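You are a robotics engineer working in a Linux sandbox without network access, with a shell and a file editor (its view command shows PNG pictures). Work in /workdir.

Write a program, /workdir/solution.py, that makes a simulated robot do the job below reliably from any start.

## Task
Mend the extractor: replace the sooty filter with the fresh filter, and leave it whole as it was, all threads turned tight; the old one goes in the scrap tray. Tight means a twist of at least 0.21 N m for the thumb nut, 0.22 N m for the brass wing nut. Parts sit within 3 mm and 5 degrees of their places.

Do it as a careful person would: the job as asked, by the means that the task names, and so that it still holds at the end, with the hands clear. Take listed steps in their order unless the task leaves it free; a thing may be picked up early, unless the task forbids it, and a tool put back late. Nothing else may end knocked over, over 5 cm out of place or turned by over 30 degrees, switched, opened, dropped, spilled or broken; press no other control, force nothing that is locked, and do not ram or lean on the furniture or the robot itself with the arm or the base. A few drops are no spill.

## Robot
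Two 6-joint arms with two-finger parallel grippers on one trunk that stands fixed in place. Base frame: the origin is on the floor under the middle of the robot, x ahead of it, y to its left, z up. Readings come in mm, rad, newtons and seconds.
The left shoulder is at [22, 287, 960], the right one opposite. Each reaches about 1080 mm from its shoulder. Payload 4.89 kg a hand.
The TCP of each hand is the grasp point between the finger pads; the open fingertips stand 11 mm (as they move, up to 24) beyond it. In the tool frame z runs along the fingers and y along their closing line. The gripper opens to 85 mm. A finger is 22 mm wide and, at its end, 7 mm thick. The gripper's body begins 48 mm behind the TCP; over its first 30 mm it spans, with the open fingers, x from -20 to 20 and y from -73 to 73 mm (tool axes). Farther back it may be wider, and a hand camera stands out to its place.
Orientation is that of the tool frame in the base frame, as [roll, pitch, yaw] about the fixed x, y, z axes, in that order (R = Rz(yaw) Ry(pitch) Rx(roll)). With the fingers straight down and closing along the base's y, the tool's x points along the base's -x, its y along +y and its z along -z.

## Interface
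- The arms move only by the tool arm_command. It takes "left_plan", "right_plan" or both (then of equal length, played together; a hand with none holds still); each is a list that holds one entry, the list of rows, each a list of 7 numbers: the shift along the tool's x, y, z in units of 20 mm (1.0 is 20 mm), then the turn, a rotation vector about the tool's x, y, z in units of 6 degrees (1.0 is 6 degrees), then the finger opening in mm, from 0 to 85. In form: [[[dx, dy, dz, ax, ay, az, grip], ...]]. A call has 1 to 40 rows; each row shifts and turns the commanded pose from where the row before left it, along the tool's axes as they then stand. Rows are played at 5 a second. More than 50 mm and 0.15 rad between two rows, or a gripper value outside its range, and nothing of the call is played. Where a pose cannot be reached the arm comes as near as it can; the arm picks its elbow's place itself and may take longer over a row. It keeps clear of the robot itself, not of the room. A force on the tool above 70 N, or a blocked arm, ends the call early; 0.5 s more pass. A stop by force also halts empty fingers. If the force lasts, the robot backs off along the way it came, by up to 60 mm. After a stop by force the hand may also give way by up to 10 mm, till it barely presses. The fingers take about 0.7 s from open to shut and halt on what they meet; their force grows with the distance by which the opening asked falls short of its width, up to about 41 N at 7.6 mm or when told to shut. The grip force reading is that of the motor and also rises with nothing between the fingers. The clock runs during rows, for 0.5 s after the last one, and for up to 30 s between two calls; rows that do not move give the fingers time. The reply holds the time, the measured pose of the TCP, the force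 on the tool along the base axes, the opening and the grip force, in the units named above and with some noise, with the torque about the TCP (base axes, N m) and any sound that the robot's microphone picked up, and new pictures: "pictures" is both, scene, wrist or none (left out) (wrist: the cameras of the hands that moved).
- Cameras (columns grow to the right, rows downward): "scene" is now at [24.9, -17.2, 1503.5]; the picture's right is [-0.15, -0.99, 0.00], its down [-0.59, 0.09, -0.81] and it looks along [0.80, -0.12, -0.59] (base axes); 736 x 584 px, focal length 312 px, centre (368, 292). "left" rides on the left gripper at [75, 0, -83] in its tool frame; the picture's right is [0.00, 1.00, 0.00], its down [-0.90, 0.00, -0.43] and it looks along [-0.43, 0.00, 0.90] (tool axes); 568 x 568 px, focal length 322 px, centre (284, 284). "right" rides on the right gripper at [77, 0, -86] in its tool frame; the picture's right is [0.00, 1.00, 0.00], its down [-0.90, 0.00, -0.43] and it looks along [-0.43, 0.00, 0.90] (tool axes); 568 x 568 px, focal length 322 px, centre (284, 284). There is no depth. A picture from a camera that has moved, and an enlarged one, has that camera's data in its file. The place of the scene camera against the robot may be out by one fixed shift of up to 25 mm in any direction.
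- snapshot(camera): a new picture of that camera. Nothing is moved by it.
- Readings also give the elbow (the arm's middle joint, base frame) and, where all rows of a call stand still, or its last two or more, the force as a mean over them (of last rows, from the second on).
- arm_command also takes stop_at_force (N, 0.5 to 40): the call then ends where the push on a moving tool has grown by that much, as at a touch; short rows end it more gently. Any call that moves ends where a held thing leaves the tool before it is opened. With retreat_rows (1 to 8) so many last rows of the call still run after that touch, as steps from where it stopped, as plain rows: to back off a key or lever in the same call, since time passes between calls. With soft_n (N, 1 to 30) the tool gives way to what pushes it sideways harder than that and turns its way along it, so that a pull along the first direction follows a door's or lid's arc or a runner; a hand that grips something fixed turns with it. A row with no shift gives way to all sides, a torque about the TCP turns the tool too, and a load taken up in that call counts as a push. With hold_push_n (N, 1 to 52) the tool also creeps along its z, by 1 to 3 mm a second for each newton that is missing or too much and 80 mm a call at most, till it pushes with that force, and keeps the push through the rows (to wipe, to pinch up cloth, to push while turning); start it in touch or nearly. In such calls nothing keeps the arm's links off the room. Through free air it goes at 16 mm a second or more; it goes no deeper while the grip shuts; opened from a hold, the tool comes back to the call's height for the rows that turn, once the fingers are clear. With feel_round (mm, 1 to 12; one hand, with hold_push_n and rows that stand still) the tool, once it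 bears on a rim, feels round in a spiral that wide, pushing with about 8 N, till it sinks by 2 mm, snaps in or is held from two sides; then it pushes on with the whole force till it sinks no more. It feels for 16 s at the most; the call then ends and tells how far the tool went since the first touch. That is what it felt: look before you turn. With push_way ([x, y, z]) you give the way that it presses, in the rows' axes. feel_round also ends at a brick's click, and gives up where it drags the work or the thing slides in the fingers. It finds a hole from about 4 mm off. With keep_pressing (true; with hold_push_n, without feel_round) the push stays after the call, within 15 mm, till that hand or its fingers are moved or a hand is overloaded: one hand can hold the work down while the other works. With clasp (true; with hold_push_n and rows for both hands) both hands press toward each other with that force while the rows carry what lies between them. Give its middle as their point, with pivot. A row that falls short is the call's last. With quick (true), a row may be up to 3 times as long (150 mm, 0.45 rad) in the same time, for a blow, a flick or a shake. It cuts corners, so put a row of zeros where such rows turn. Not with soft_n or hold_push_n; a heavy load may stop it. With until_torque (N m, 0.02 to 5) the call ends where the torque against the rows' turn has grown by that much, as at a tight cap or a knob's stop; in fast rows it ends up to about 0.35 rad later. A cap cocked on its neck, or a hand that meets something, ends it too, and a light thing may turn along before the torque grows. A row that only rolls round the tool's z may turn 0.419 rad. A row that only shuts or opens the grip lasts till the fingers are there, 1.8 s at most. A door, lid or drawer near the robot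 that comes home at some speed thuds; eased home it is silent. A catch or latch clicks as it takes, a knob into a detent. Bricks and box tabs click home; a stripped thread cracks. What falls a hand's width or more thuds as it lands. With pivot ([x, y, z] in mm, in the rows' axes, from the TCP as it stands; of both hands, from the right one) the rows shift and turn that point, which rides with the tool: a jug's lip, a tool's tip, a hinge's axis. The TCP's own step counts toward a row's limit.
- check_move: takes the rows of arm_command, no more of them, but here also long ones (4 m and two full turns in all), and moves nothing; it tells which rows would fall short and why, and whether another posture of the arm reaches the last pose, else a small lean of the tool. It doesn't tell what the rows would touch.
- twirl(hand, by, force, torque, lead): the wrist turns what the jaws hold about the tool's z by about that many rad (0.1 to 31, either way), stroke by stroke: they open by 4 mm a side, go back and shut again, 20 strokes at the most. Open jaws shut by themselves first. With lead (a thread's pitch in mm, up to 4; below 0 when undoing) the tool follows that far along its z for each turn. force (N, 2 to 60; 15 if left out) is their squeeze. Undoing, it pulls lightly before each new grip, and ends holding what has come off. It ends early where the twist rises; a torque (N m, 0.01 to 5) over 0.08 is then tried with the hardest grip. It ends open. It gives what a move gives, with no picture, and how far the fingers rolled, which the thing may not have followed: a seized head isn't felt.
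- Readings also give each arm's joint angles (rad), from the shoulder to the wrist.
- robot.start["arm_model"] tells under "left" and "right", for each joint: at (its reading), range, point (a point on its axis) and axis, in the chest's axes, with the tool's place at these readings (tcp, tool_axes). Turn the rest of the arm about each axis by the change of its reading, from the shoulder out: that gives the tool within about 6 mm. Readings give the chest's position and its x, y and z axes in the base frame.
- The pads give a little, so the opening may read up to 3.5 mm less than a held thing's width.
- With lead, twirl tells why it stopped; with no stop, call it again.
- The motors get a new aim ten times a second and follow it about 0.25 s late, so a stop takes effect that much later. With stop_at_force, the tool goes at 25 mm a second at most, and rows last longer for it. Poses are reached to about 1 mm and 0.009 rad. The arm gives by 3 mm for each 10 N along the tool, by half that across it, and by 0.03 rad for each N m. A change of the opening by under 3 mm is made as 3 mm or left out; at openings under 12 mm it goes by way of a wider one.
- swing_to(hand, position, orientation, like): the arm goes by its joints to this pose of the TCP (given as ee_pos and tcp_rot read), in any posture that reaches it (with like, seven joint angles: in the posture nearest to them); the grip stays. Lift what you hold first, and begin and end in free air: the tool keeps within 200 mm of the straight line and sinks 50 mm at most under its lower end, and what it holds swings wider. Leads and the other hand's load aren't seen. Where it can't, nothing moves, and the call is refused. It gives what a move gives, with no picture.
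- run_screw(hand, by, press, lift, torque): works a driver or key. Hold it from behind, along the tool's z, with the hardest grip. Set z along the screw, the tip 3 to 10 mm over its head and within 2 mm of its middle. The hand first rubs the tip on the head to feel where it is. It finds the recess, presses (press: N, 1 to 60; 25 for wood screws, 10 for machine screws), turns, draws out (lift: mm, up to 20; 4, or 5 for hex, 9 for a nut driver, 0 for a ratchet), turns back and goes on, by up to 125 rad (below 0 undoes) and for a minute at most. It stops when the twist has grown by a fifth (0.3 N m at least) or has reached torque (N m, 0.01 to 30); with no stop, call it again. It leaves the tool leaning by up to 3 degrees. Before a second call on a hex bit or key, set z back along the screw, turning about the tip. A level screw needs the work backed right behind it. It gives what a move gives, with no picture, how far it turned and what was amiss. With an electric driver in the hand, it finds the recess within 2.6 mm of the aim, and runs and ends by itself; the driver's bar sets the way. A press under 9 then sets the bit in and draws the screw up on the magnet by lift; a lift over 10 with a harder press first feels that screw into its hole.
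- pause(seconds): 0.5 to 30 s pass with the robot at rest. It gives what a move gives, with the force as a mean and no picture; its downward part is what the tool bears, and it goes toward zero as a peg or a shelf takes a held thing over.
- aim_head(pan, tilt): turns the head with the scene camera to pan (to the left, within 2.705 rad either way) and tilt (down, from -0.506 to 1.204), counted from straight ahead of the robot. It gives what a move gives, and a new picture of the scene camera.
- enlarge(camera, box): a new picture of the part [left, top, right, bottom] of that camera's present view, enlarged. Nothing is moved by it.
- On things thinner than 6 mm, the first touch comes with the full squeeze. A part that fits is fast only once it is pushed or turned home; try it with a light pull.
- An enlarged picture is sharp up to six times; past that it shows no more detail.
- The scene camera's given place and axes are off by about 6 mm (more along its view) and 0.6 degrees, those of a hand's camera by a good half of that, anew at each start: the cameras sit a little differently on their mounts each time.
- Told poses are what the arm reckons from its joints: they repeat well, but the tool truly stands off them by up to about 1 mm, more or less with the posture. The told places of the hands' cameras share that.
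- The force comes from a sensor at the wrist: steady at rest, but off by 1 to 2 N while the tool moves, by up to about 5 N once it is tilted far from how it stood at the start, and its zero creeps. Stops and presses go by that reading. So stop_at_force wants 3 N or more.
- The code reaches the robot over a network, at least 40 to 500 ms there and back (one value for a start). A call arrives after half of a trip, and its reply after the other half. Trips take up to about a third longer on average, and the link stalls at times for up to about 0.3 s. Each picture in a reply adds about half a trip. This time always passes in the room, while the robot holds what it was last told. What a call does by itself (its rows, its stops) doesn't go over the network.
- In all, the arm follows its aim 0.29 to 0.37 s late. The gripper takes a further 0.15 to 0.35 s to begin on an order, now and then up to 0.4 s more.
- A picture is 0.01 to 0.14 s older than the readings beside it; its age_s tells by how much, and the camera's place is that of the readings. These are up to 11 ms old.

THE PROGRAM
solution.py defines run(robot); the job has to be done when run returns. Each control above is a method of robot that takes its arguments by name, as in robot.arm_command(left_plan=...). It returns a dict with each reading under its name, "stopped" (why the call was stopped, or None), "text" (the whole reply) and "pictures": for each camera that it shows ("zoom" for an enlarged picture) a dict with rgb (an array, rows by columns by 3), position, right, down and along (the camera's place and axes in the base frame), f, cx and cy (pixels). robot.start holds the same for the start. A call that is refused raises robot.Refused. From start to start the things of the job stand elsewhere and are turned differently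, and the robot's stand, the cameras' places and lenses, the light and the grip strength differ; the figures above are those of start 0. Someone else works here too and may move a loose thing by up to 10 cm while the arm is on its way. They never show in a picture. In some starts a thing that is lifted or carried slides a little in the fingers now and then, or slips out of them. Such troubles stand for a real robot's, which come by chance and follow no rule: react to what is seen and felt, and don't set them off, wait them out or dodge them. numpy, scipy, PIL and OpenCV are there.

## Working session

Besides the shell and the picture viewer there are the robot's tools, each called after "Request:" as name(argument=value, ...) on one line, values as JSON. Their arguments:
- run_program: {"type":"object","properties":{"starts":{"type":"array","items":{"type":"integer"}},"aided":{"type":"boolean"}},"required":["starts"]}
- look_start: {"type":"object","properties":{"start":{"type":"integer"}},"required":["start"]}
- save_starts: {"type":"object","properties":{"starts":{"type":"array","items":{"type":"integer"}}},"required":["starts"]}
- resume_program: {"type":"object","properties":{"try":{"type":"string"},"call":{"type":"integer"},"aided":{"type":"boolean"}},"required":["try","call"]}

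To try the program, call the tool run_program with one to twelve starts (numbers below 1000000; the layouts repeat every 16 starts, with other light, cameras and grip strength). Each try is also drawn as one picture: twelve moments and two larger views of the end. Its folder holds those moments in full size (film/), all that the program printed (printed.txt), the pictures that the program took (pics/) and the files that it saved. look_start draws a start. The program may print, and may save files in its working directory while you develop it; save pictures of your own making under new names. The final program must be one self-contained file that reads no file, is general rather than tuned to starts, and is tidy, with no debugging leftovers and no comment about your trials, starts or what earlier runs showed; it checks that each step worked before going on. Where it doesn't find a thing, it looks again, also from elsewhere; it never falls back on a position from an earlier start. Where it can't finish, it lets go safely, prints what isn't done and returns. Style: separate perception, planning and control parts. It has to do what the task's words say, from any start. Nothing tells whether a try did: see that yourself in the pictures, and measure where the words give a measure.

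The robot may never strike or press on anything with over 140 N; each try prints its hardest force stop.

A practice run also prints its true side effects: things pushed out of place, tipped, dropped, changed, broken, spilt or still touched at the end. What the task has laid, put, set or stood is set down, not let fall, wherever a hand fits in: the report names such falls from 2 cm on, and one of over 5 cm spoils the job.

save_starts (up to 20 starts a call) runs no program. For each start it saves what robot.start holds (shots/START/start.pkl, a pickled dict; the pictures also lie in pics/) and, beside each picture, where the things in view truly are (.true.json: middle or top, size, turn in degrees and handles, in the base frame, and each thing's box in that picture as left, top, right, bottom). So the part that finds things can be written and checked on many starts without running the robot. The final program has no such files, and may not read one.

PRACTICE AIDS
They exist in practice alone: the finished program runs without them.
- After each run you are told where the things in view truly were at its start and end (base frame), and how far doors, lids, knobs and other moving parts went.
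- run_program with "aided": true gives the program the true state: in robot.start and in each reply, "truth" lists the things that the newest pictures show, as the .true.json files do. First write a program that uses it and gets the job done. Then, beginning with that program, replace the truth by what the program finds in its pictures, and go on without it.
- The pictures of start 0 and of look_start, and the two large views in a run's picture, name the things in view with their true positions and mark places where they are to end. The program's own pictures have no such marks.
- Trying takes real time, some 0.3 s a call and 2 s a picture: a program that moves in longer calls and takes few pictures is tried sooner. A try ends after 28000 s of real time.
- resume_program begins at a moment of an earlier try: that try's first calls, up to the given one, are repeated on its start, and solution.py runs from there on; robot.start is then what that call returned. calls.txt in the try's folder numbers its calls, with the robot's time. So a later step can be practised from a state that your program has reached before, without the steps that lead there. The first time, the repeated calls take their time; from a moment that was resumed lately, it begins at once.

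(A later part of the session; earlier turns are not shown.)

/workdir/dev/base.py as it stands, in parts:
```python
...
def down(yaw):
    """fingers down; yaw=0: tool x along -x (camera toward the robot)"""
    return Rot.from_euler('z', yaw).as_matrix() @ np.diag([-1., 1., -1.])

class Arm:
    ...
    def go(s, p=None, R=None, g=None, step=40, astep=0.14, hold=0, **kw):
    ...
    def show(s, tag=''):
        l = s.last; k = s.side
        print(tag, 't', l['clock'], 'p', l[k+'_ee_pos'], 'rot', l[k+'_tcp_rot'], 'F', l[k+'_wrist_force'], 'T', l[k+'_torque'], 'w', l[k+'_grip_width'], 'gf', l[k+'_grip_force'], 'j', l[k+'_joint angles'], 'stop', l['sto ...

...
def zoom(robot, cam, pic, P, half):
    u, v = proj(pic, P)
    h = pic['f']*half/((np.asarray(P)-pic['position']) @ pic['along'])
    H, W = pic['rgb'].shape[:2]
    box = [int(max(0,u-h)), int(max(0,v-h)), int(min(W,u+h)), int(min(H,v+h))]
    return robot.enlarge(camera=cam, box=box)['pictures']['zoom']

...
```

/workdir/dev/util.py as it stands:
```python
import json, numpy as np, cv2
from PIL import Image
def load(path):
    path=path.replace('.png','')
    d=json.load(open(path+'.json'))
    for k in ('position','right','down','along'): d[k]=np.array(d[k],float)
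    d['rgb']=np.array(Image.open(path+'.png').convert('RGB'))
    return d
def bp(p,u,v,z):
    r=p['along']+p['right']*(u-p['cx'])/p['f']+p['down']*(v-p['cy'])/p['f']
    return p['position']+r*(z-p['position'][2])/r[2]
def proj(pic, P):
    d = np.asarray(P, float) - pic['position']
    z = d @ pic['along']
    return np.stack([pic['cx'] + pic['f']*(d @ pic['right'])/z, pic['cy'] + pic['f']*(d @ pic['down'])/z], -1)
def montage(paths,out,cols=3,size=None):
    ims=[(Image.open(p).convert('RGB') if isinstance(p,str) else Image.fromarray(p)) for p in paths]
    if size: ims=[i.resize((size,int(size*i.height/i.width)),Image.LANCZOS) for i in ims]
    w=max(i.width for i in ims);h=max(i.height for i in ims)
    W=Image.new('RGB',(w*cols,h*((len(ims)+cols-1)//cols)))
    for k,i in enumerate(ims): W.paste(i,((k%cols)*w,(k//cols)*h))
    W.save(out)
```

View /workdir/pics/a.png

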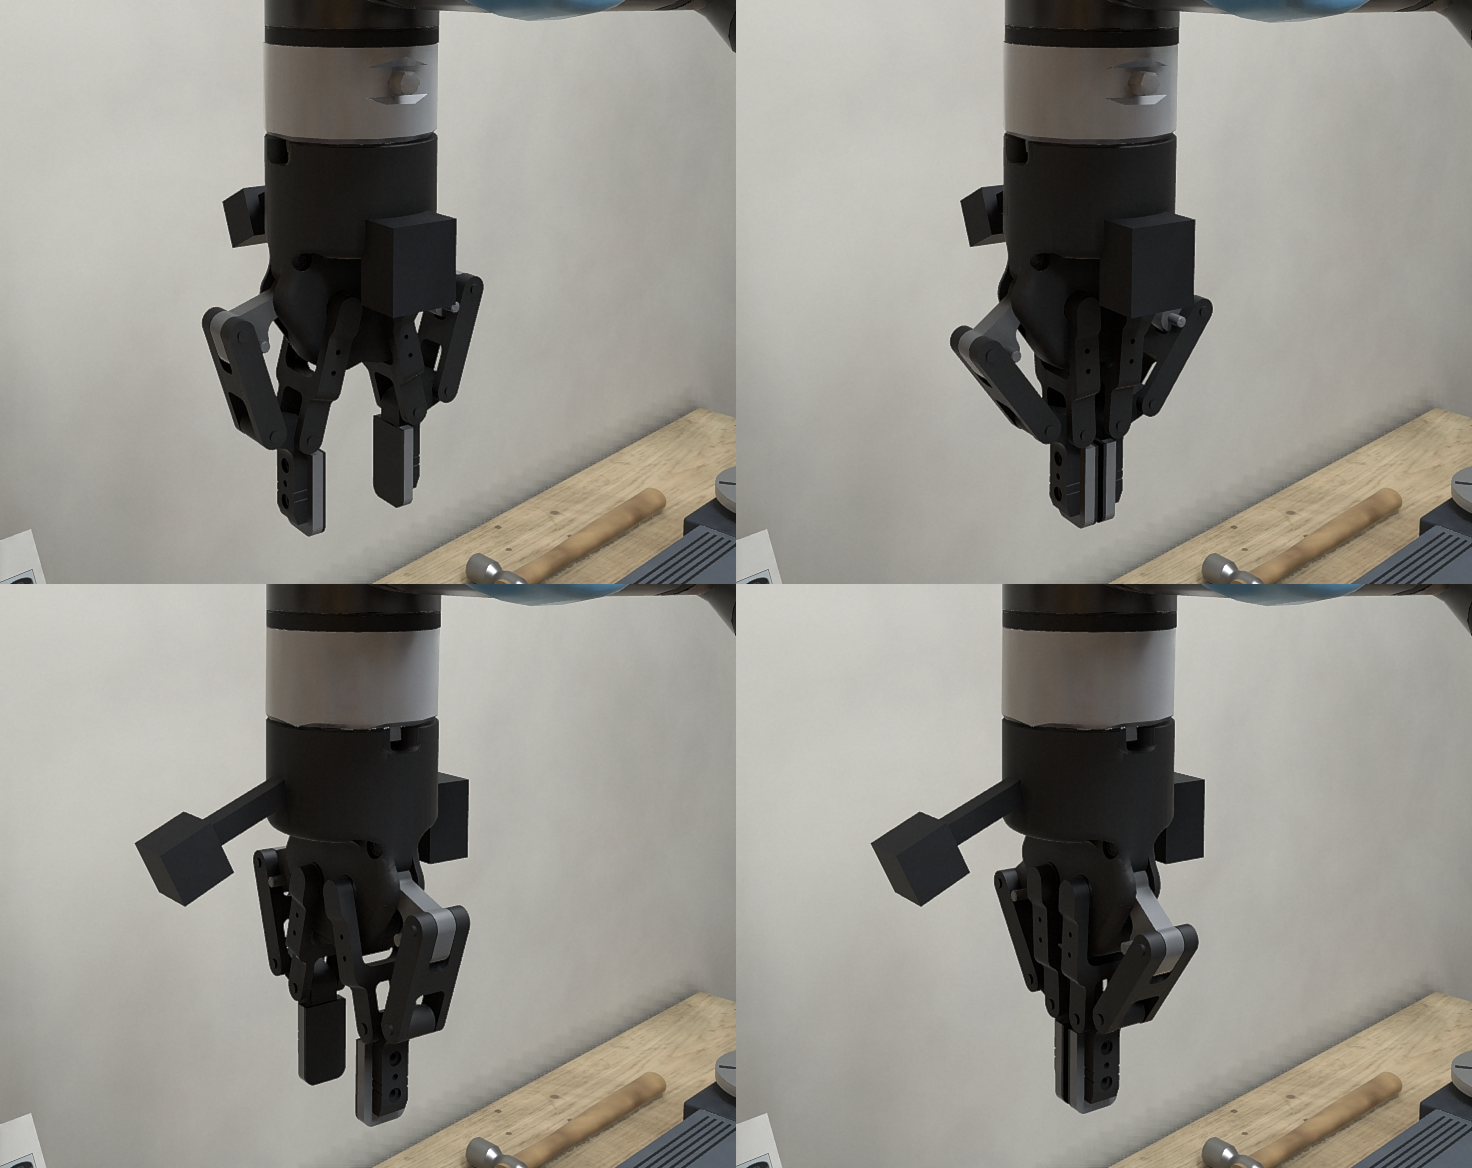

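View /workdir/pics/b.png

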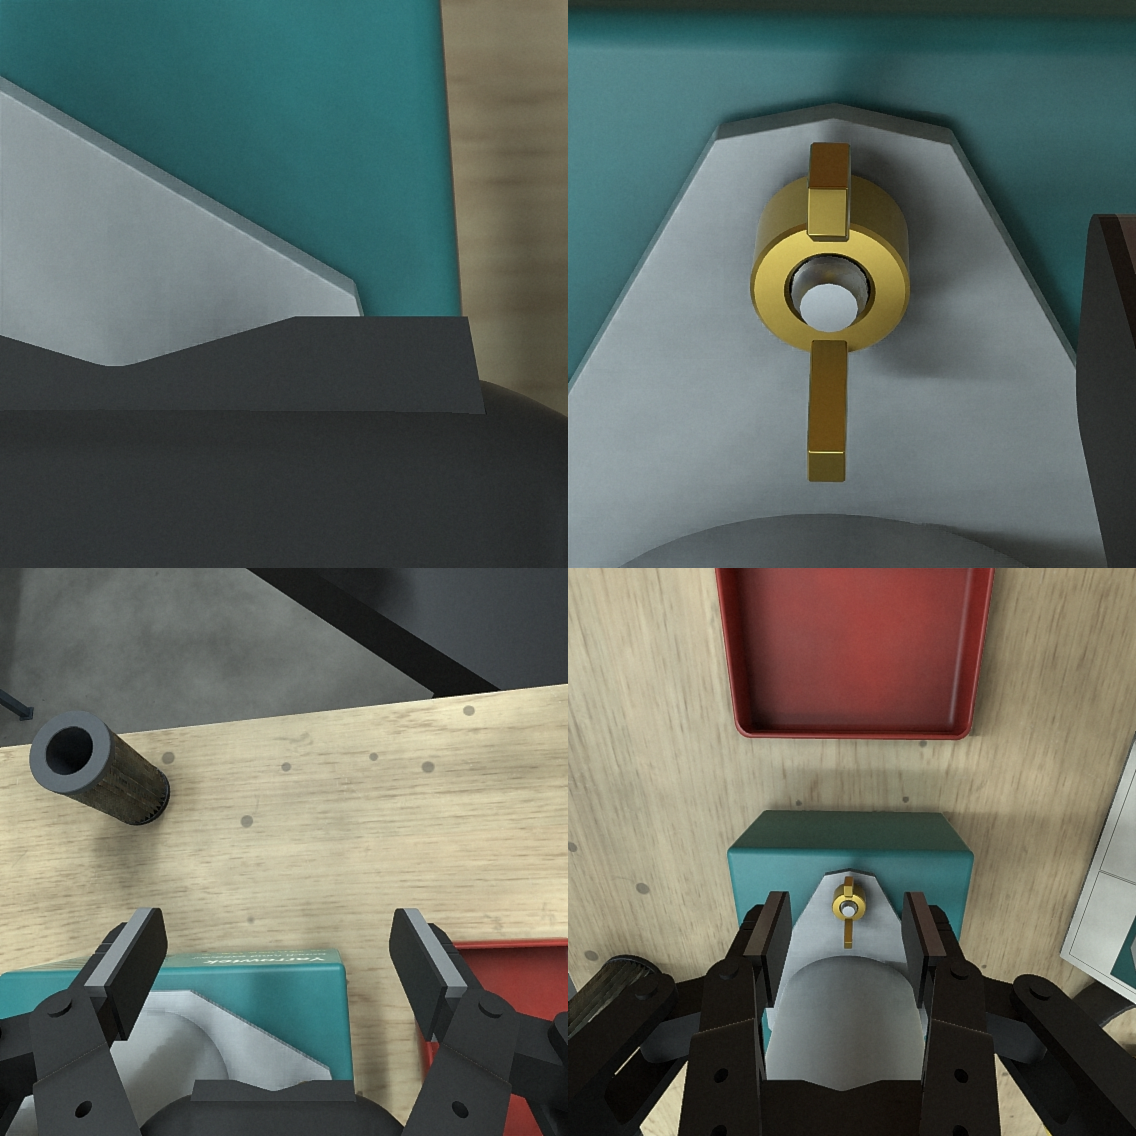

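```bash
cd /workdir; cat > dev/e3.py <<'EOF'
def run(robot):
    L, R = Arm(robot,'left'), Arm(robot,'right')
    R.go([350,-300,1300], down(0), g=85)
    w = np.array([568.7,91.7,990])
    L.go([w[0],w[1],1200], down(np.radians(-45)), g=30)
    L.go([w[0],w[1],1110], hold=2); L.show()
    L.go([w[0],w[1],1012], step=4, stop_at_force=4, pictures='both'); L.show()
    print(L.last['text'])
    zoom(robot,'left',L.last['pictures']['left'],w,30)
    zoom(robot,'scene',L.last['pictures']['scene'],w+[0,0,70],130)
    if L.last['stopped']: 
        L.go(L.p+[0,0,50]); return
    L.go([w[0],w[1],1030])
    for s in (1,-1):
        L.go(R=down(np.radians(-45+s*70)), astep=0.03, stop_at_force=4, pictures='scene'); L.show()
        print(np.degrees(L.last['left_tcp_rot'][2])-135)
        zoom(robot,'scene',L.last['pictures']['scene'],w+[0,0,70],130)
        L.go([w[0],w[1],1030], R=down(np.radians(-45)))
EOF
cat dev/base.py dev/e3.py > solution.py
```

```text
(no output)
```

Request:
run_program(starts=[2], aided=true)

```text
start 2: the program ran to its end; ended at 12 s after 7 calls; force stops 0; side effects: none; picture: runs/004_start2/film.png
truly, at the start (base frame, mm): fresh filter middle [526.0, -155.0, 942.0], turned 43.0 degrees; intake cowl middle [627.0, 33.0, 1062.0], turned -45.0 degrees; brass wing nut middle [569.0, 92.0, 990.0], turned -45.0 degrees; brass wing nut middle [686.0, -26.0, 990.0], turned -45.0 degrees; fume scrap top [475.0, 185.0, 904.0], turned -45.0 degrees; scrap tray middle [475.0, 185.0, 915.0], turned -45.0 degrees; leaflet middle [715.0, 326.0, 1020.0], turned -45.0 degrees; extractor housing middle [627.0, 33.0, 995.0], turned -45.0 degrees
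truly, at the end (base frame, mm): fresh filter middle [526.0, -155.0, 942.0], turned 43.0 degrees; intake cowl middle [627.0, 33.0, 1062.0], turned -45.0 degrees; brass wing nut middle [569.0, 92.0, 990.0], turned -45.0 degrees; brass wing nut middle [686.0, -26.0, 990.0], turned -45.0 degrees; fume scrap top [475.0, 185.0, 904.0], turned -45.0 degrees; extractor housing middle [627.0, 33.0, 995.0], turned -45.0 degrees; scrap tray middle [475.0, 185.0, 915.0], turned -45.0 degrees; leaflet middle [715.0, 326.0, 1020.0], turned -45.0 degrees; left workbench drawer middle [648.0, -89.0, 778.0], slid to 0.0 (shut 0.0, open 415.0); ear defenders middle [898.0, 120.0, 941.0], turned 45.0 degrees
truly, parts that move: left workbench drawer slides from 0 (shut) to 415 (open) mm: 0 at the start, 0 to 0 on the way, 0 at the end
 t 5.4 p [568.4, 91.8, 1110.4] rot [-3.141, 0.002, 2.358] F [0.2, -0.1, 0.2] T [0.03, 0.04, -0.01] w 30.4 gf 0.1 j [0.349, 0.234, 0.0, 1.391, 1.627, 1.569, -0.433] stop None
STOP stopped in row 22 (left hand): the force on the tool changed by as much as was asked; the commanded pose now lies on the row's line, as far along as the tool got
 t 10.4 p [569.0, 91.8, 1032.6] rot [-3.141, 0.003, 2.358] F [-0.3, 0.6, 0.3] T [-0.08, -0.01, 0.0] w 30.4 gf 0.0 j [0.349, 0.262, 0.0, 1.557, 1.822, 1.569, -0.435] stop stopped in row 22 (left hand): the force on the tool changed by as much as was asked; the commanded pose now lies on the row's line, as far along as the tool got
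clock: 10.4
left_ee_pos: [569.0, 91.8, 1032.6]
left_tcp_rot: [-3.141, 0.003, 2.358]
left_wrist_force: [-0.3, 0.6, 0.3]
left_torque: [-0.08, -0.01, 0.0]
left_grip_width: 30.4
left_grip_force: 0.0
left_joint angles: [0.349, 0.262, 0.0, 1.557, 1.822, 1.569, -0.435]
left_elbow: [161.0, 375.9, 1370.9]
right_ee_pos: [349.8, -299.9, 1299.4]
right_tcp_rot: [3.14, 0.0, -3.141]
right_wrist_force: [-0.1, 0.4, 0.3]
right_torque: [-0.03, 0.03, -0.02]
right_grip_width: 85.2
right_grip_force: 0.1
right_joint angles: [-0.051, -0.387, 0.0, 1.459, 1.072, 1.569, -0.051]
right_elbow: [-100.1, -405.0, 1353.0]
left joints allow a turn about the tool's z of: [2.618, -3.491]
chest position: [0.1, -0.2, 960.1]
chest axes: [[1.0, 0.0, 0.0], [0.0, 1.0, 0.0], [0.0, 0.0, 1.0]]
head pan, tilt: [0.15, 0.733]
stopped in row 22 (left hand): the force on the tool changed by as much as was asked; the commanded pose now lies on the row's line, as far along as the tool got
```

```bash
cd /workdir; python3 -c "
import sys,glob; sys.path.insert(0,'dev')
from util import *
z=sorted(glob.glob('runs/004_start2/pics/*zoom.png'))
montage(z,'pics/a.png',2)
"
```

```text
(no output)
```

View /workdir/pics/a.png

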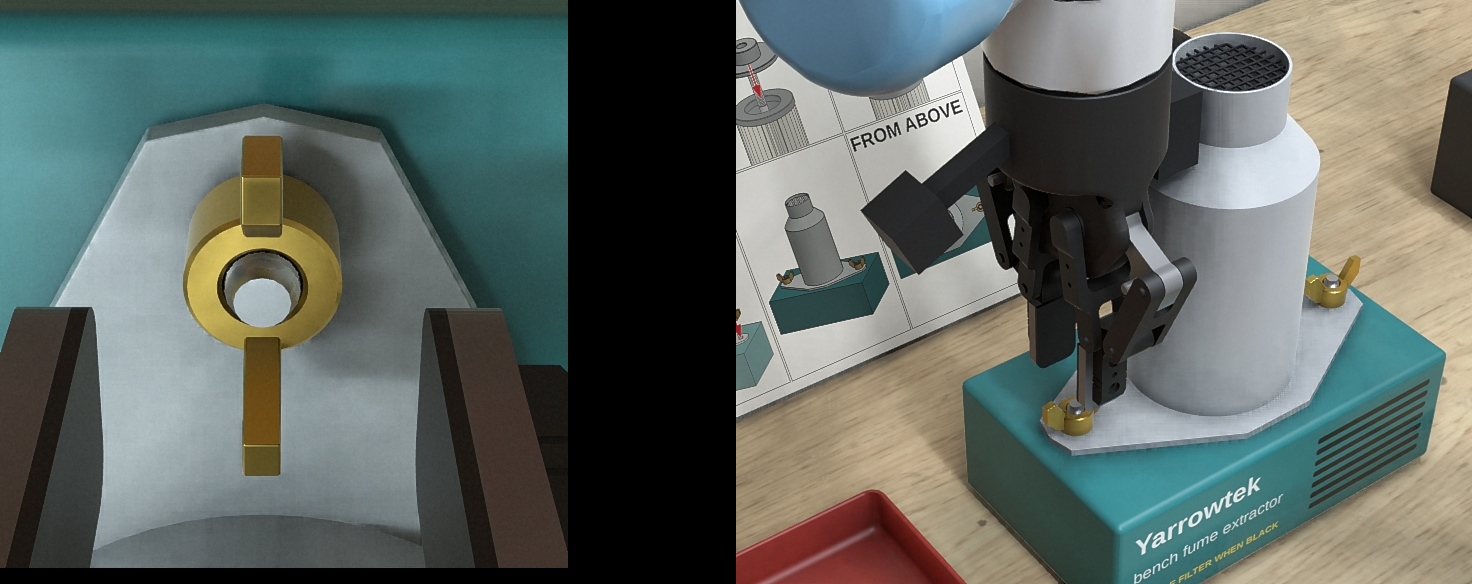

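```bash
cd /workdir; cat > dev/hm.py <<'EOF'
import sys,glob; sys.path.insert(0,'dev')
from util import *
from scipy.spatial.transform import Rotation as Rot
from scipy.optimize import least_squares
z=[load(p) for p in sorted(glob.glob('runs/003_start2/pics/*zoom.png'))[:4]]
poses=[([521.1,-1.2,1340.4],[-3.141,0,0.603]),([521.1,-1.3,1340.4],[-3.135,-0.005,0.604]),([520.9,-1.3,1340.3],[3.14,-0.003,2.171]),([520.9,-1.3,1340.2],[3.14,-0.003,2.171])]
def box(c,h,R=np.eye(3)):
    s=np.array([[i,j,k] for i in(-1,1) for j in(-1,1) for k in(-1,1)])
    P=(s*h)@R.T+c
    return [(P[a],P[b]) for a in range(8) for b in range(a) if (s[a]!=s[b]).sum()==1]
def ring(r,zz):
    a=np.linspace(0,2*np.pi,25); P=np.c_[r*np.cos(a),r*np.sin(a),0*a+zz]
    return list(zip(P[:-1],P[1:]))
def model(g):
    E=[]
    th=0.8*(1-g/85) 
    # spring link
    L=np.hypot(42.9,37.5)
    yj=g/2+13.6; zj=-77.5+np.sqrt(57**2-(yj-13.2)**2)
    tip=zj+51
    for s in(-1,1):
        E+=box([0,s*(g/2+3.5),tip-18.75],[11,3.5,18.75])
        a=np.arctan2(yj-13.2,zj+77.5); d=np.arctan2(42.9,37.5)-a
        ky=30.6+31.5*np.cos(d)+4.1*np.sin(d); kz=-83.5+31.5*np.sin(d)-4.1*np.cos(d)
        E+=box([0,s*ky,kz],[13.5,6.5,6.5])
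        E+=box([0,s*(yj+12),zj-6],[13.5,6.5,6.5])
    E+=ring(37.5,-142)+ring(37.5,-92)+ring(38,-185)
    E+=box([-42,0,-94],[11,16,20])
    Rc=np.array([[0,1,0],[-.9,0,-.43],[-.43,0,.9]]).T
    E+=box(np.array([77,0,-86]),[14,14,14],Rc)
    return E
out=[]
for p,(t,r),g in zip(z,poses,[40,3,40,4]):
    R=Rot.from_euler('xyz',r).as_matrix()
    im=np.clip((p['rgb']/255.)**0.6*255,0,255).astype(np.uint8).copy()
    off=np.array([0,float(sys.argv[1]),float(sys.argv[2])])
    for a,b in model(g):
        u=proj(p,np.array([a,b])@R.T+t+off)
        cv2.line(im,tuple((u[0]*8).astype(int)),tuple((u[1]*8).astype(int)),(0,255,0),1,cv2.LINE_AA,3)
    out.append(im[:,100:540])
montage(out[:3],'pics/a.png',3)
EOF
python3 dev/hm.py 0 0
```

```text
(no output)
```

View /workdir/pics/a.png

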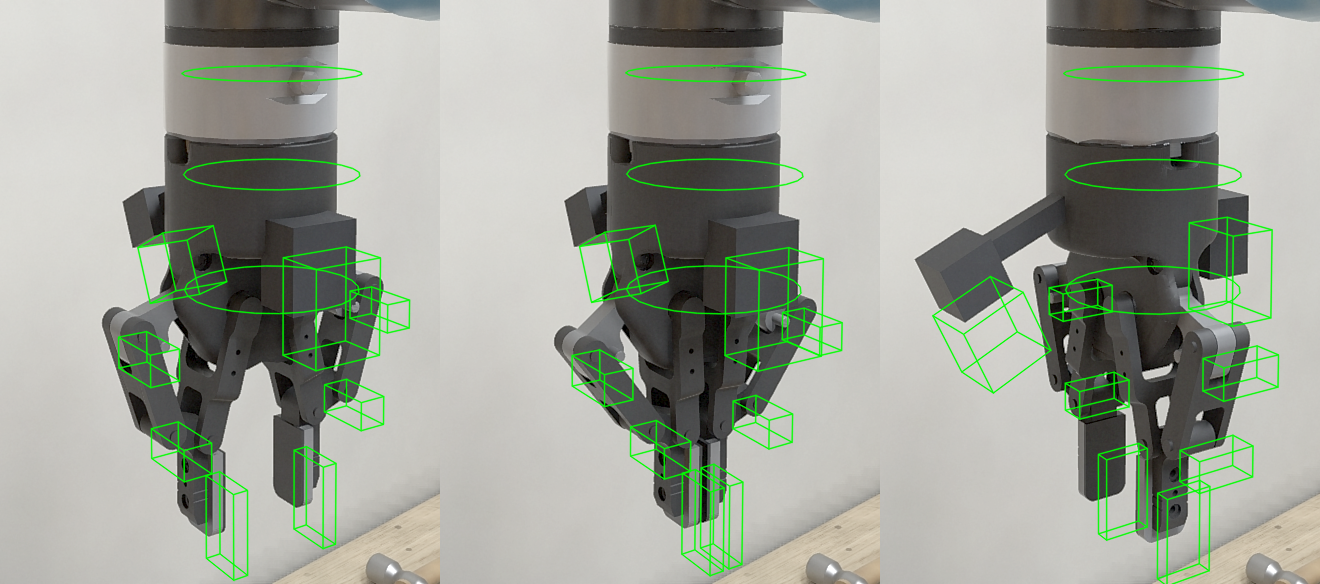

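```bash
cd /workdir; sed -i 's/off=np.array(\[0,/off=np.array([10,/' dev/hm.py; python3 dev/hm.py 9 15
```

```text
(no output)
```

View /workdir/pics/a.png

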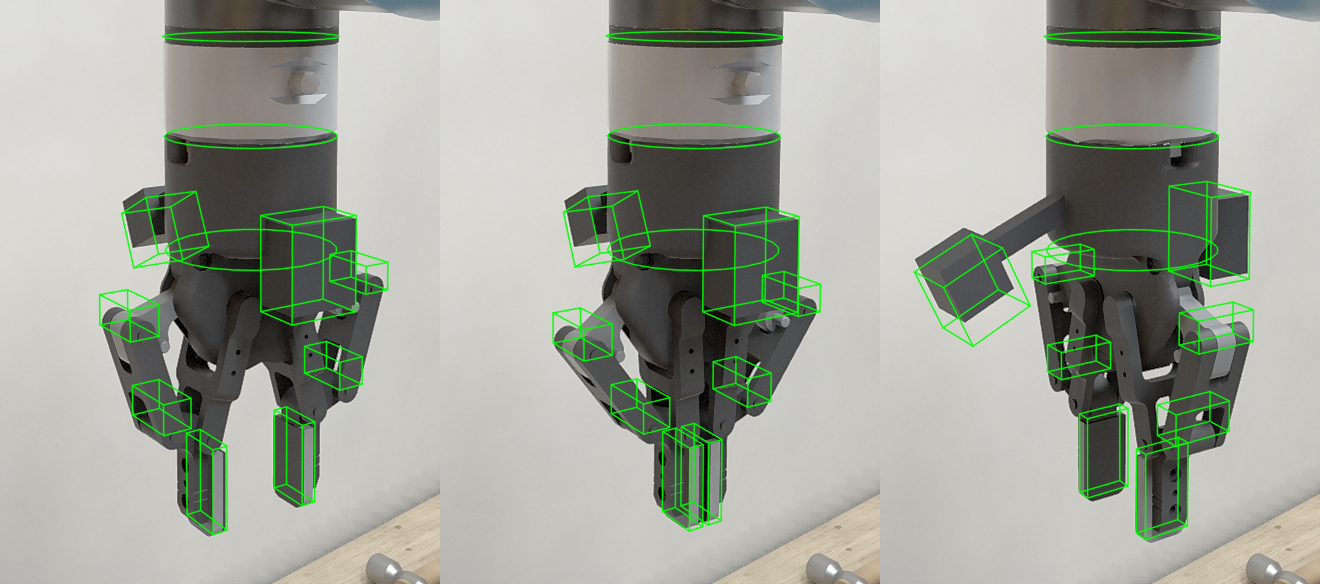

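```bash
cd /workdir; cat > dev/kin.py <<'EOF'
import numpy as np
from scipy.spatial.transform import Rotation as Rot
def Rz(a): c,s=np.cos(a),np.sin(a); return np.array([[c,-s,0],[s,c,0],[0,0,1.]])
def Ry(a): c,s=np.cos(a),np.sin(a); return np.array([[c,0,s],[0,1,0],[-s,0,c]])
def ori(head, lean=0.):
    """head: direction of the camera side; lean>0 leans the body to the camera side"""
    return Rz(head) @ np.diag([1.,-1,-1]) @ Ry(-lean)
def wrap(a): return (a+np.pi)%(2*np.pi)-np.pi
def ik(side,p,R):
    s=1 if side=='left' else -1
    base=np.array([60,420.*s,960]); z=R[:,2]
    w=p-242*z-base
    r=np.hypot(w[0],w[1])
    if r<140: return None
    th=np.arctan2(w[1],w[0])+np.arcsin(134*s/r)
    n=np.array([-np.sin(th),np.cos(th),0]); e=np.array([np.cos(th),np.sin(th),0])
    u=np.cross(z,n); u/=np.linalg.norm(u)
    a=w-100*u; x,h=a@e,a[2]
    c=(x*x+h*h-425**2-392**2)/(2*425*392)
    if abs(c)>1: return None
    q3=np.arccos(c); q1=np.arctan2(x,h)-np.arctan2(392*np.sin(q3),425+392*c)
    pitch=np.arctan2(u[2],u@e)
    q4=q1+q3-np.pi/2+pitch+np.pi/2-0
    q5=np.arccos(-s*(n@z))
    q6=s*np.arctan2(np.cross(-u,R[:,0])@(-z),-u@R[:,0])
    return np.array([-s*th,q1,0,q3,q4,q5,q6])
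def boxpts(c,h,R=np.eye(3),d=4):
    ax=[np.linspace(-k,k,max(2,int(2*k/d)+1)) for k in h]
    P=np.stack(np.meshgrid(*ax),-1).reshape(-1,3)
    P=P[(np.abs(P)>=np.array(h)-1e-6).any(1)]
    return P@R.T+c
def hand(g):
    yj=g/2+13.6; zj=-77.5+np.sqrt(57**2-(yj-13.2)**2); tip=zj+45
    a=np.arctan2(yj-13.2,zj+77.5); d=np.arctan2(42.9,37.5)-a
    ky=30.6+31.5*np.cos(d)+4.1*np.sin(d); kz=-80+31.5*np.sin(d)-4.1*np.cos(d)
    P=[]
    for s in(-1,1):
        P.append(boxpts([0,s*(g/2+3.5),tip-18.75],[11,3.5,18.75]))
        for k in np.linspace(0,1,10):
            P.append(boxpts([0,s*(ky*k+(1-k)*(yj+12)),kz*k+(1-k)*(zj+2)],[13.5,6.5,6.5],d=6))
            P.append(boxpts([0,s*(13.2*k+(1-k)*yj),-77.5*k+(1-k)*(zj+6)],[19.5,6,6],d=6))
    A=np.linspace(0,2*np.pi,48)
    for zz in np.arange(-200,-89,6): P.append(np.c_[38.5*np.cos(A),38.5*np.sin(A),0*A+zz])
    P.append(boxpts([0,0,-75],[30,30,15]))
    P.append(boxpts([-42,0,-94],[11,16,19]))
    P.append(boxpts([78,0,-90],[15,15,15],np.array([[0,1,0],[-.9,0,-.43],[-.43,0,.9]]).T))
    return np.vstack(P),tip
def cowl_clear(P,c):
    r=np.hypot(P[:,0]-c[0],P[:,1]-c[1]); z=P[:,2]
    d=np.maximum(r-np.interp(z,[1100,1117],[42,25.5]),z-1148)
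    return d.min()
if __name__=='__main__':
    np.set_printoptions(precision=3,suppress=True)
    for side,p,r,q in [('left',[519.5,200.2,1250.0],[3.14,-0.503,-2.358],[0.007,0.185,0.0,1.073,0.888,1.222,0.724]),('right',[606.7,12.7,1231.6],[-3.142,-0.004,-2.36],[0.476,0.555,0.0,0.614,1.166,1.571,-0.305]),('left',[512.1,31.1,1050.4],[-2.993,-0.623,-2.485],[0.248,0.276,0.0,1.541,1.525,0.995,0.866])]:
        print(ik(side,np.array(p),Rot.from_euler('xyz',r).as_matrix()),q)
    print(ori(0,0.3))
EOF
python3 dev/kin.py; python3 -c "
import sys; sys.path.insert(0,'dev')
from kin import *
print([hand(g)[1] for g in (0,17,36,58,85)])"
```

```text
[0.007 0.182 0.    1.077 0.889 1.222 0.724] [0.007, 0.185, 0.0, 1.073, 0.888, 1.222, 0.724]
[ 0.476  0.556  0.     0.614  1.166  1.572 -0.305] [0.476, 0.555, 0.0, 0.614, 1.166, 1.571, -0.305]
[0.248 0.276 0.    1.541 1.526 0.994 0.866] [0.248, 0.276, 0.0, 1.541, 1.525, 0.995, 0.866]
[[ 0.955  0.    -0.296]
 [ 0.    -1.     0.   ]
 [-0.296  0.    -0.955]]
[np.float64(24.498596473948375), np.float64(23.80088809246263), np.float64(21.448493954882558), np.float64(16.332775878501927), np.float64(5.031187031587471)]
```

```bash
cd /workdir; python3 - <<'EOF'
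import re
s=open('dev/kin.py').read()
s=s.replace("yj=g/2+13.6; zj=-77.5+np.sqrt(57**2-(yj-13.2)**2); tip=zj+45","yj=g/2+7.7; zj=-77.5+np.sqrt(57.4**2-(yj-13.2)**2); tip=zj+44.6")
s=s.replace("d=np.arctan2(42.9,37.5)-a","d=np.arctan2(37,43.9)-a").replace("(yj+12)),kz*k+(1-k)*(zj+2)]","(yj+18)),kz*k+(1-k)*(zj-5)]").replace("(1-k)*(zj+6)]","(1-k)*(zj)]")
open('dev/kin.py','w').write(s)
EOF
cat > dev/feas.py <<'EOF'
import sys; sys.path.insert(0,'dev')
from kin import *
H=np.vstack([hand(17)[0],hand(48)[0]])
def pose(n,head,lean,zlow,off=0):
    R=ori(head,lean)
    # pad's bottom-middle point
    tipc=np.array([n[0],n[1],zlow+11*abs(np.sin(lean))])
    # the grip centre: 8 mm up the pad
    p=tipc-R[:,2]*24
    p[:2]=np.array(n[:2])-R[:2,2]*(24-8)+off*np.array([np.cos(head),np.sin(head)])
    return p,R
degs=np.arange(-180,180,2)
clear={}
for lean in [-50,-40,-30,-20,0,8,12,16,20,25,30,40]:
    cl=[]
    for d in degs:
        p,R=pose([83,0],np.radians(d),np.radians(lean),984)
        cl.append(cowl_clear(H@R.T+p,[0,0]))
    clear[lean]=np.array(cl)
    ok=degs[clear[lean]>3]
    print(lean, 'max',max(cl).__round__(1),'ok',(np.abs(ok).min(),np.abs(ok).max()) if len(ok) else None, len(ok)*2)
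for x,y in [(698,-38),(698,33),(627,33),(769,33),(769,104),(663,-2),(627,-38),(733,68)]:
  for nm,out in [('A',135),('B',-45)]:
    n=np.array([x,y])+83*np.array([np.cos(np.radians(out)),np.sin(np.radians(out))])
    for side in ['left','right']:
        s=''
        for lean in clear:
            ok=[]
            for d,c in zip(degs,clear[lean]):
                good=c>3
                if good:
                    p,R=pose(n,np.radians(d+out),np.radians(lean),984+18)
                    q=ik(side,p,R); good=q is not None and q[3]>0.15 and abs(q[6])<3.0
                ok.append(good)
            ok=np.array(ok+ok); best=run=0;e=0
            for i,o in enumerate(ok):
                run=run+1 if o else 0
                if run>best: best,e=run,i
            s+=f' {lean}:{best*2:3d}'
        print(x,y,nm,side[0],s)
EOF
python3 dev/feas.py
```

```text
-50 max 28.0 ok (np.int64(102), np.int64(180)) 158
-40 max 27.7 ok (np.int64(108), np.int64(180)) 146
-30 max 23.5 ok (np.int64(114), np.int64(180)) 134
-20 max 10.5 ok (np.int64(122), np.int64(140)) 40
0 max -1.3 ok None 0
8 max 5.4 ok (np.int64(42), np.int64(50)) 20
12 max 8.2 ok (np.int64(0), np.int64(52)) 106
16 max 15.1 ok (np.int64(0), np.int64(56)) 114
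20 max 22.3 ok (np.int64(0), np.int64(58)) 118
25 max 28.0 ok (np.int64(0), np.int64(62)) 126
30 max 27.8 ok (np.int64(0), np.int64(66)) 134
40 max 27.7 ok (np.int64(0), np.int64(72)) 146
698 -38 A l  -50: 92 -40: 86 -30: 80 -20: 20 0:  0 8: 10 12:106 16:114 20:118 25:126 30:134 40:146
698 -38 A r  -50:106 -40:116 -30:130 -20: 20 0:  0 8: 10 12:106 16:114 20:118 25:126 30:134 40:126
698 -38 B l  -50:  0 -40:  0 -30:  0 -20:  0 0:  0 8:  0 12:  0 16:  0 20:  0 25:  0 30:  0 40:  0
698 -38 B r  -50: 78 -40: 78 -30: 84 -20: 20 0:  0 8: 10 12:104 16:108 20:106 25: 90 30: 84 40: 78
698 33 A l  -50: 98 -40: 92 -30: 86 -20: 20 0:  0 8: 10 12:106 16:114 20:118 25:126 30:134 40:146
698 33 A r  -50: 94 -40:100 -30:108 -20: 20 0:  0 8: 10 12:106 16:114 20:118 25:114 30:108 40:104
698 33 B l  -50: 12 -40:  8 -30:  4 -20:  4 0:  0 8: 10 12: 14 16:  8 20:  4 25:  4 30:  4 40:  8
698 33 B r  -50: 74 -40: 72 -30: 74 -20: 20 0:  0 8: 10 12:106 16: 90 20: 80 25: 74 30: 74 40: 72
627 33 A l  -50: 96 -40: 90 -30: 84 -20: 20 0:  0 8: 10 12:106 16:114 20:118 25:126 30:134 40:146
627 33 A r  -50:108 -40:118 -30:134 -20: 20 0:  0 8: 10 12:106 16:114 20:118 25:126 30:134 40:120
627 33 B l  -50: 22 -40: 22 -30: 28 -20: 20 0:  0 8: 10 12: 64 16: 68 20: 50 25: 32 30: 28 40: 22
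627 33 B r  -50: 94 -40: 96 -30:108 -20: 20 0:  0 8: 10 12:106 16:114 20:116 25:120 30:108 40: 96
769 33 A l  -50: 98 -40: 94 -30: 88 -20: 20 0:  0 8: 10 12:106 16:114 20:118 25:126 30:134 40:146
769 33 A r  -50: 82 -40: 84 -30: 86 -20: 20 0:  0 8: 10 12: 98 16: 92 20: 88 25: 88 30: 88 40: 92
769 33 B l  -50:  0 -40:  0 -30:  0 -20:  0 0:  0 8:  0 12:  0 16:  0 20:  0 25:  0 30:  0 40:  0
769 33 B r  -50: 58 -40: 54 -30: 48 -20: 20 0:  0 8: 10 12: 34 16: 38 20: 40 25: 44 30: 48 40: 54
769 104 A l  -50:104 -40:100 -30: 94 -20: 20 0:  0 8: 10 12:106 16:114 20:118 25:126 30:134 40:146
769 104 A r  -50: 72 -40: 70 -30: 68 -20: 20 0:  0 8: 10 12: 48 16: 54 20: 58 25: 62 30: 68 40: 74
769 104 B l  -50: 12 -40:  6 -30:  0 -20:  0 0:  0 8:  0 12:  0 16:  0 20:  0 25:  0 30:  0 40:  6
769 104 B r  -50: 56 -40: 48 -30: 40 -20: 20 0:  0 8:  0 12:  6 16: 18 20: 24 25: 32 30: 40 40: 48
663 -2 A l  -50: 94 -40: 88 -30: 82 -20: 20 0:  0 8: 10 12:106 16:114 20:118 25:126 30:134 40:146
663 -2 A r  -50:108 -40:118 -30:134 -20: 20 0:  0 8: 10 12:106 16:114 20:118 25:126 30:134 40:124
663 -2 B l  -50: 10 -40:  6 -30:  4 -20:  6 0:  0 8: 10 12: 22 16: 12 20:  6 25:  4 30:  4 40:  6
663 -2 B r  -50: 86 -40: 88 -30: 94 -20: 20 0:  0 8: 10 12:106 16:112 20:112 25:104 30: 94 40: 88
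627 -38 A l  -50: 90 -40: 84 -30: 78 -20: 20 0:  0 8: 10 12:106 16:114 20:118 25:126 30:134 40:146
627 -38 A r  -50:124 -40:140 -30:134 -20: 20 0:  0 8: 10 12:106 16:114 20:118 25:126 30:134 40:146
627 -38 B l  -50:  8 -40:  4 -30:  4 -20:  6 0:  0 8: 10 12: 28 16: 14 20:  6 25:  4 30:  4 40:  4
627 -38 B r  -50:100 -40:108 -30:134 -20: 20 0:  0 8: 10 12:106 16:110 20:110 25:114 30:118 40:108
733 68 A l  -50:102 -40: 96 -30: 90 -20: 20 0:  0 8: 10 12:106 16:114 20:118 25:126 30:134 40:146
733 68 A r  -50: 82 -40: 86 -30: 88 -20: 20 0:  0 8: 10 12:100 16: 92 20: 88 25: 86 30: 88 40: 90
733 68 B l  -50: 12 -40:  8 -30:  4 -20:  0 0:  0 8: 10 12:  4 16:  2 20:  0 25:  2 30:  4 40:  8
733 68 B r  -50: 64 -40: 60 -30: 56 -20: 20 0:  0 8: 10 12: 52 16: 52 20: 52 25: 54 30: 56 40: 60
```

```bash
cd /workdir; cat > dev/base.py <<'EOF'
import numpy as np, cv2, pickle
from scipy.spatial.transform import Rotation as Rot
np.set_printoptions(precision=3,suppress=True,linewidth=200)
rad=np.radians
def Rz(a): c,s=np.cos(a),np.sin(a); return np.array([[c,-s,0],[s,c,0],[0,0,1.]])
def Ry(a): c,s=np.cos(a),np.sin(a); return np.array([[c,0,s],[0,1,0],[-s,0,c]])
def ori(head, lean=0.): return Rz(head) @ np.diag([1.,-1,-1]) @ Ry(-lean)
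def tip(g): return 11+np.sqrt(57.4**2-(g/2-5.5)**2)-43.9

class Arm:
    def __init__(s, robot, side):
        s.r, s.side = robot, side
        s.last = robot.start
        s.sync()
        s.g = round(min(85,robot.start[side+'_grip_width']))
    def meas(s):
        return np.array(s.last[s.side+'_ee_pos'], float), Rot.from_euler('xyz', s.last[s.side+'_tcp_rot']).as_matrix()
    def sync(s):
        s.p, s.R = s.meas()
    def F(s): return np.array(s.last[s.side+'_wrist_force'])
    def T(s): return np.array(s.last[s.side+'_torque'])
    def w(s): return s.last[s.side+'_grip_width']
    def path(s, poses, **kw):
        rows=[]; p,R=s.p,s.R
        for q,Q,g in poses:
            rows.append([float(x) for x in [*(R.T@(q-p)/20), *(np.degrees(Rot.from_matrix(R.T@Q).as_rotvec())/6), g]]); p,R=q,Q
        for i in range(0, len(rows), 40):
            k=dict(kw)
            if i+40<len(rows): k.pop('pictures',None)
            s.last = s.r.arm_command(**{s.side+'_plan': [rows[i:i+40]]}, **k)
            s.g=g
            if s.last['stopped']:
                print('STOP', s.last['stopped']); s.sync(); return s.last
            if 'short' in s.last['text']:
                print('SHORT', s.last['text'].split('head pan')[1]); s.sync(); return s.last
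        s.p,s.R=np.array(p,float),R.copy()
        return s.last
    def line(s,p,R,g,step,astep,p0=None,R0=None):
        p0=s.p if p0 is None else p0; R0=s.R if R0 is None else R0
        d=p-p0; rv=Rot.from_matrix(R0.T @ R).as_rotvec()
        n = max(1, int(np.ceil(np.linalg.norm(d)/step)), int(np.ceil(np.linalg.norm(rv)/astep)))
        return [(p0+d*k/n, R0@Rot.from_rotvec(rv*k/n).as_matrix(), g) for k in range(1,n+1)]
    def go(s, p=None, R=None, g=None, step=40, astep=0.14, hold=0, **kw):
        p = s.p if p is None else np.array(p, float)
        R = s.R if R is None else R
        g = s.g if g is None else g
        return s.path(s.line(p,R,g,step,astep)+[(p,R,g)]*hold, **kw)
    def fine(s,p,R,g=None,n=1,**kw):
        s.go(p,R,g,hold=1,**kw)
        for i in range(n):
            s.sync(); s.go(p,R,g,hold=1)
    def show(s, tag=''):
        l = s.last; k = s.side
        p,R=s.meas()
        snd=[x for x in l['text'].split('\n') if 'sound' in x or 'hear' in x]
        print(tag, 't', l['clock'], 'p', p, 'e', (p-s.p).round(1), np.degrees(Rot.from_matrix(R@s.R.T).as_rotvec()).round(1), 'F', l[k+'_wrist_force'], 'T', l[k+'_torque'], 'w', l[k+'_grip_width'], 'gf', l[k+'_grip_force'], *snd)

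def proj(pic, P):
    d = np.asarray(P, float) - pic['position']
    z = d @ pic['along']
    return np.stack([pic['cx'] + pic['f']*(d @ pic['right'])/z, pic['cy'] + pic['f']*(d @ pic['down'])/z], -1)

def campic(robot, arm, _c={}):
    p,R=arm.meas()
    if arm.side not in _c:
        pic=robot.snapshot(camera=arm.side)['pictures'][arm.side]
        _c[arm.side]=dict(pic,position=R.T@(pic['position']-p),**{k:R.T@pic[k] for k in('right','down','along')})
    c=_c[arm.side]
    return dict(c,position=p+R@c['position'],**{k:R@c[k] for k in('right','down','along')})

def zoom(robot, cam, pic, P, half):
    u, v = proj(pic, P)
    h = pic['f']*half/((np.asarray(P)-pic['position']) @ pic['along'])
    H, W = pic['rgb'].shape[:2]
    box = [int(max(0,u-h)), int(max(0,v-h)), int(min(W,u+h)), int(min(H,v+h))]
    return robot.enlarge(camera=cam, box=box)

def truth(rep, name):
    t = rep['truth']
    t = t['things'] if isinstance(t, dict) else t
    return [o for o in t if o['name'] == name]
def near(rep,name,p):
    return min(truth(rep,name),key=lambda o:np.linalg.norm(np.array(o['centre'][:2])-p[:2]),default=None)
EOF
cat > dev/e4.py <<'EOF'
def run(robot):
    L, R = Arm(robot,'left'), Arm(robot,'right')
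    R.go([350,-300,1300], ori(np.pi), g=85)
    n = np.array([568.7,91.7,0]); out=rad(135); lean=rad(16)
    def pose(phi,dz=0):
        Q=ori(out+rad(phi),lean)
        return n+[0,0,993+dz]-Q[:,2]*16, Q
    def arc(a,b,g,dz=0,dz2=None,st=8):
        dz2=dz if dz2 is None else dz2
        k=int(np.ceil(abs(b-a)/st))
        return [(*pose(a+(b-a)*i/k,dz+(dz2-dz)*i/k),g) for i in range(1,k+1)]
    p,Q=pose(0); L.go(p-Q[:,2]*200,Q,g=46); L.fine(p-Q[:,2]*30,Q)
    L.go(p,Q,step=4,stop_at_force=5,hold=2); L.show('at')
    def look(tag):
        r=zoom(robot,'left',campic(robot,L),n+[0,0,993],30); o=near(r,'brass wing nut',n); print(tag,o['centre'],o['yaw'],o['tilt'],o['foot_top_z'])
    look('start')
    L.go(g=0,hold=6); L.show('grip')
    a=0
    for b in [2,4,6,8,10,14,18,24,30,40,50]:
        L.path(arc(a,b,0)+[(*pose(b),0)]*3); L.show(b); a=b
    look('s1')
    dz=0
    for i in range(6):
        L.go(g=46,hold=4); L.path(arc(50,-40,46,dz)); L.go(g=0,hold=6); L.show('grip')
        L.path(arc(-40,50,0,dz)); L.show('turned'); look(i)
EOF
cat dev/base.py dev/e4.py > solution.py
```

```text
(no output)
```

Request:
run_program(starts=[2], aided=true)

```text
start 2: the program ran to its end; ended at 99 s after 50 calls; force stops 0; side effects: fume wing0 is still touched; picture: runs/005_start2/film.png
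truly, at the start (base frame, mm): fresh filter middle [526.0, -155.0, 942.0], turned 43.0 degrees; intake cowl middle [627.0, 33.0, 1062.0], turned -45.0 degrees; brass wing nut middle [569.0, 92.0, 990.0], turned -45.0 degrees; brass wing nut middle [686.0, -26.0, 990.0], turned -45.0 degrees; fume scrap top [475.0, 185.0, 904.0], turned -45.0 degrees; scrap tray middle [475.0, 185.0, 915.0], turned -45.0 degrees; leaflet middle [715.0, 326.0, 1020.0], turned -45.0 degrees; extractor housing middle [627.0, 33.0, 995.0], turned -45.0 degrees
truly, at the end (base frame, mm): fresh filter middle [526.0, -155.0, 942.0], turned 43.0 degrees; intake cowl middle [627.0, 33.0, 1062.0], turned -45.0 degrees; brass wing nut middle [568.0, 92.0, 993.0], turned -178.0 degrees; brass wing nut middle [686.0, -26.0, 990.0], turned -45.0 degrees; fume scrap top [475.0, 185.0, 904.0], turned -45.0 degrees; extractor housing middle [627.0, 33.0, 995.0], turned -45.0 degrees; scrap tray middle [475.0, 185.0, 915.0], turned -45.0 degrees; leaflet middle [715.0, 326.0, 1020.0], turned -45.0 degrees; left workbench drawer middle [648.0, -89.0, 778.0], slid to 0.0 (shut 0.0, open 415.0); ear defenders middle [898.0, 120.0, 941.0], turned 45.0 degrees
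truly, parts that move: left workbench drawer slides from 0 (shut) to 415 (open) mm: 0 at the start, 0 to 0 on the way, 0 at the end
] e [ 0.3  0.1 -0.2] [-0.4 -0.1  0.1] F [-0.1, -0.9, -1.0] T [0.09, -0.06, 0.0] w 16.7 gf 38.1
24 t 24.2 p [ 564.6   93.3 1008.2] e [ 0.   0.  -0.2] [-0.5 -0.2  0.1] F [2.2, 2.5, -0.4] T [0.02, -0.05, 0.02] w 16.7 gf 37.3
30 t 25.8 p [ 564.5   92.8 1008.2] e [ 0.1 -0.  -0.2] [-0.5 -0.1  0.4] F [-0.1, 2.1, -0.4] T [0.0, -0.03, 0.03] w 16.7 gf 38.0
40 t 27.5 p [ 564.4   91.9 1008.4] e [ 0.1 -0.2  0. ] [-0.1 -0.2  0.2] F [-0.5, -0.1, -0.8] T [0.28, -0.12, 0.06] w 16.7 gf 37.4
50 t 29.2 p [ 564.2   91.2 1008.2] e [-0.1 -0.1 -0.2] [-0.1 -0.2  0.2] F [0.0, -0.9, -0.8] T [0.11, -0.06, 0.0] w 16.7 gf 37.2
s1 [568.0, 92.0, 991.0] 5.0 0 [980.0, 1001.0]
grip t 37.6 p [ 568.6   96.5 1008.8] e [0.3 0.4 0.4] [-0.2 -0.3  0.1] F [2.8, -0.3, -0.5] T [0.05, -0.27, -0.01] w 36.0 gf 37.8
turned t 40.7 p [ 564.4   91.1 1009. ] e [ 0.1 -0.2  0.6] [-0.  -0.2  0.1] F [2.8, -0.6, 1.8] T [0.19, -0.21, -0.02] w 36.0 gf 37.2
0 [568.0, 92.0, 991.0] 95.0 0 [980.0, 1001.0]
grip t 49.0 p [ 568.8   97.  1008.3] e [ 0.5  0.9 -0.1] [-0.2 -0.2  0.2] F [3.1, -0.2, -0.2] T [0.05, -0.08, 0.01] w 16.7 gf 38.4
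turned t 52.1 p [ 563.8   91.2 1008.4] e [-0.5 -0.1  0. ] [-0.2 -0.4 -0. ] F [3.9, -4.7, -0.6] T [0.19, -0.09, -0.03] w 16.7 gf 37.8
1 [568.0, 92.0, 991.0] -175.0 0 [981.0, 1002.0]
grip t 60.4 p [ 568.5   97.1 1008.8] e [0.2 1.  0.4] [-0.2 -0.5  0.2] F [7.4, -0.3, -0.7] T [0.07, -0.21, 0.0] w 36.0 gf 37.9
turned t 63.6 p [ 563.6   91.4 1008.8] e [-0.7  0.1  0.4] [-0.2 -0.3  0.1] F [4.0, -6.5, 0.6] T [0.16, 0.01, -0.07] w 36.0 gf 37.8
2 [568.0, 92.0, 992.0] -85.0 0 [981.0, 1002.0]
grip t 72.2 p [ 568.4   97.9 1008.1] e [ 0.1  1.8 -0.3] [-0.2 -0.5  0.2] F [9.3, -0.1, -0.4] T [0.06, -0.17, 0.01] w 16.7 gf 37.8
turned t 75.3 p [ 562.8   91.3 1008.3] e [-1.5 -0.  -0.1] [-0.6 -0.4 -0.2] F [5.0, -7.4, -0.7] T [0.16, -0.09, -0.06] w 16.7 gf 37.7
3 [568.0, 92.0, 992.0] 4.0 0 [981.0, 1002.0]
grip t 83.8 p [ 568.1   98.6 1009. ] e [-0.2  2.5  0.6] [-0.1 -0.5  0.1] F [10.5, 0.0, -0.7] T [0.05, -0.26, 0.02] w 36.0 gf 37.5
turned t 86.9 p [ 562.2   91.2 1008.9] e [-2.1 -0.1  0.5] [-0.2 -0.3 -0.3] F [5.2, -8.5, 0.2] T [0.22, -0.14, -0.06] w 36.0 gf 38.2
4 [568.0, 92.0, 992.0] 93.0 0 [982.0, 1003.0]
grip t 95.5 p [ 568.    99.  1008.7] e [-0.3  2.9  0.3] [-0.3 -0.6  0.3] F [12.0, -0.6, -0.3] T [0.1, -0.21, 0.06] w 16.7 gf 37.3
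turned t 98.7 p [ 561.2   91.4 1008.9] e [-3.1  0.1  0.5] [-0.8 -0.3 -0.3] F [5.0, -9.4, -0.5] T [-0.05, -0.17, -0.08] w 16.7 gf 37.8
5 [568.0, 92.0, 993.0] -178.0 0 [982.0, 1003.0]
```

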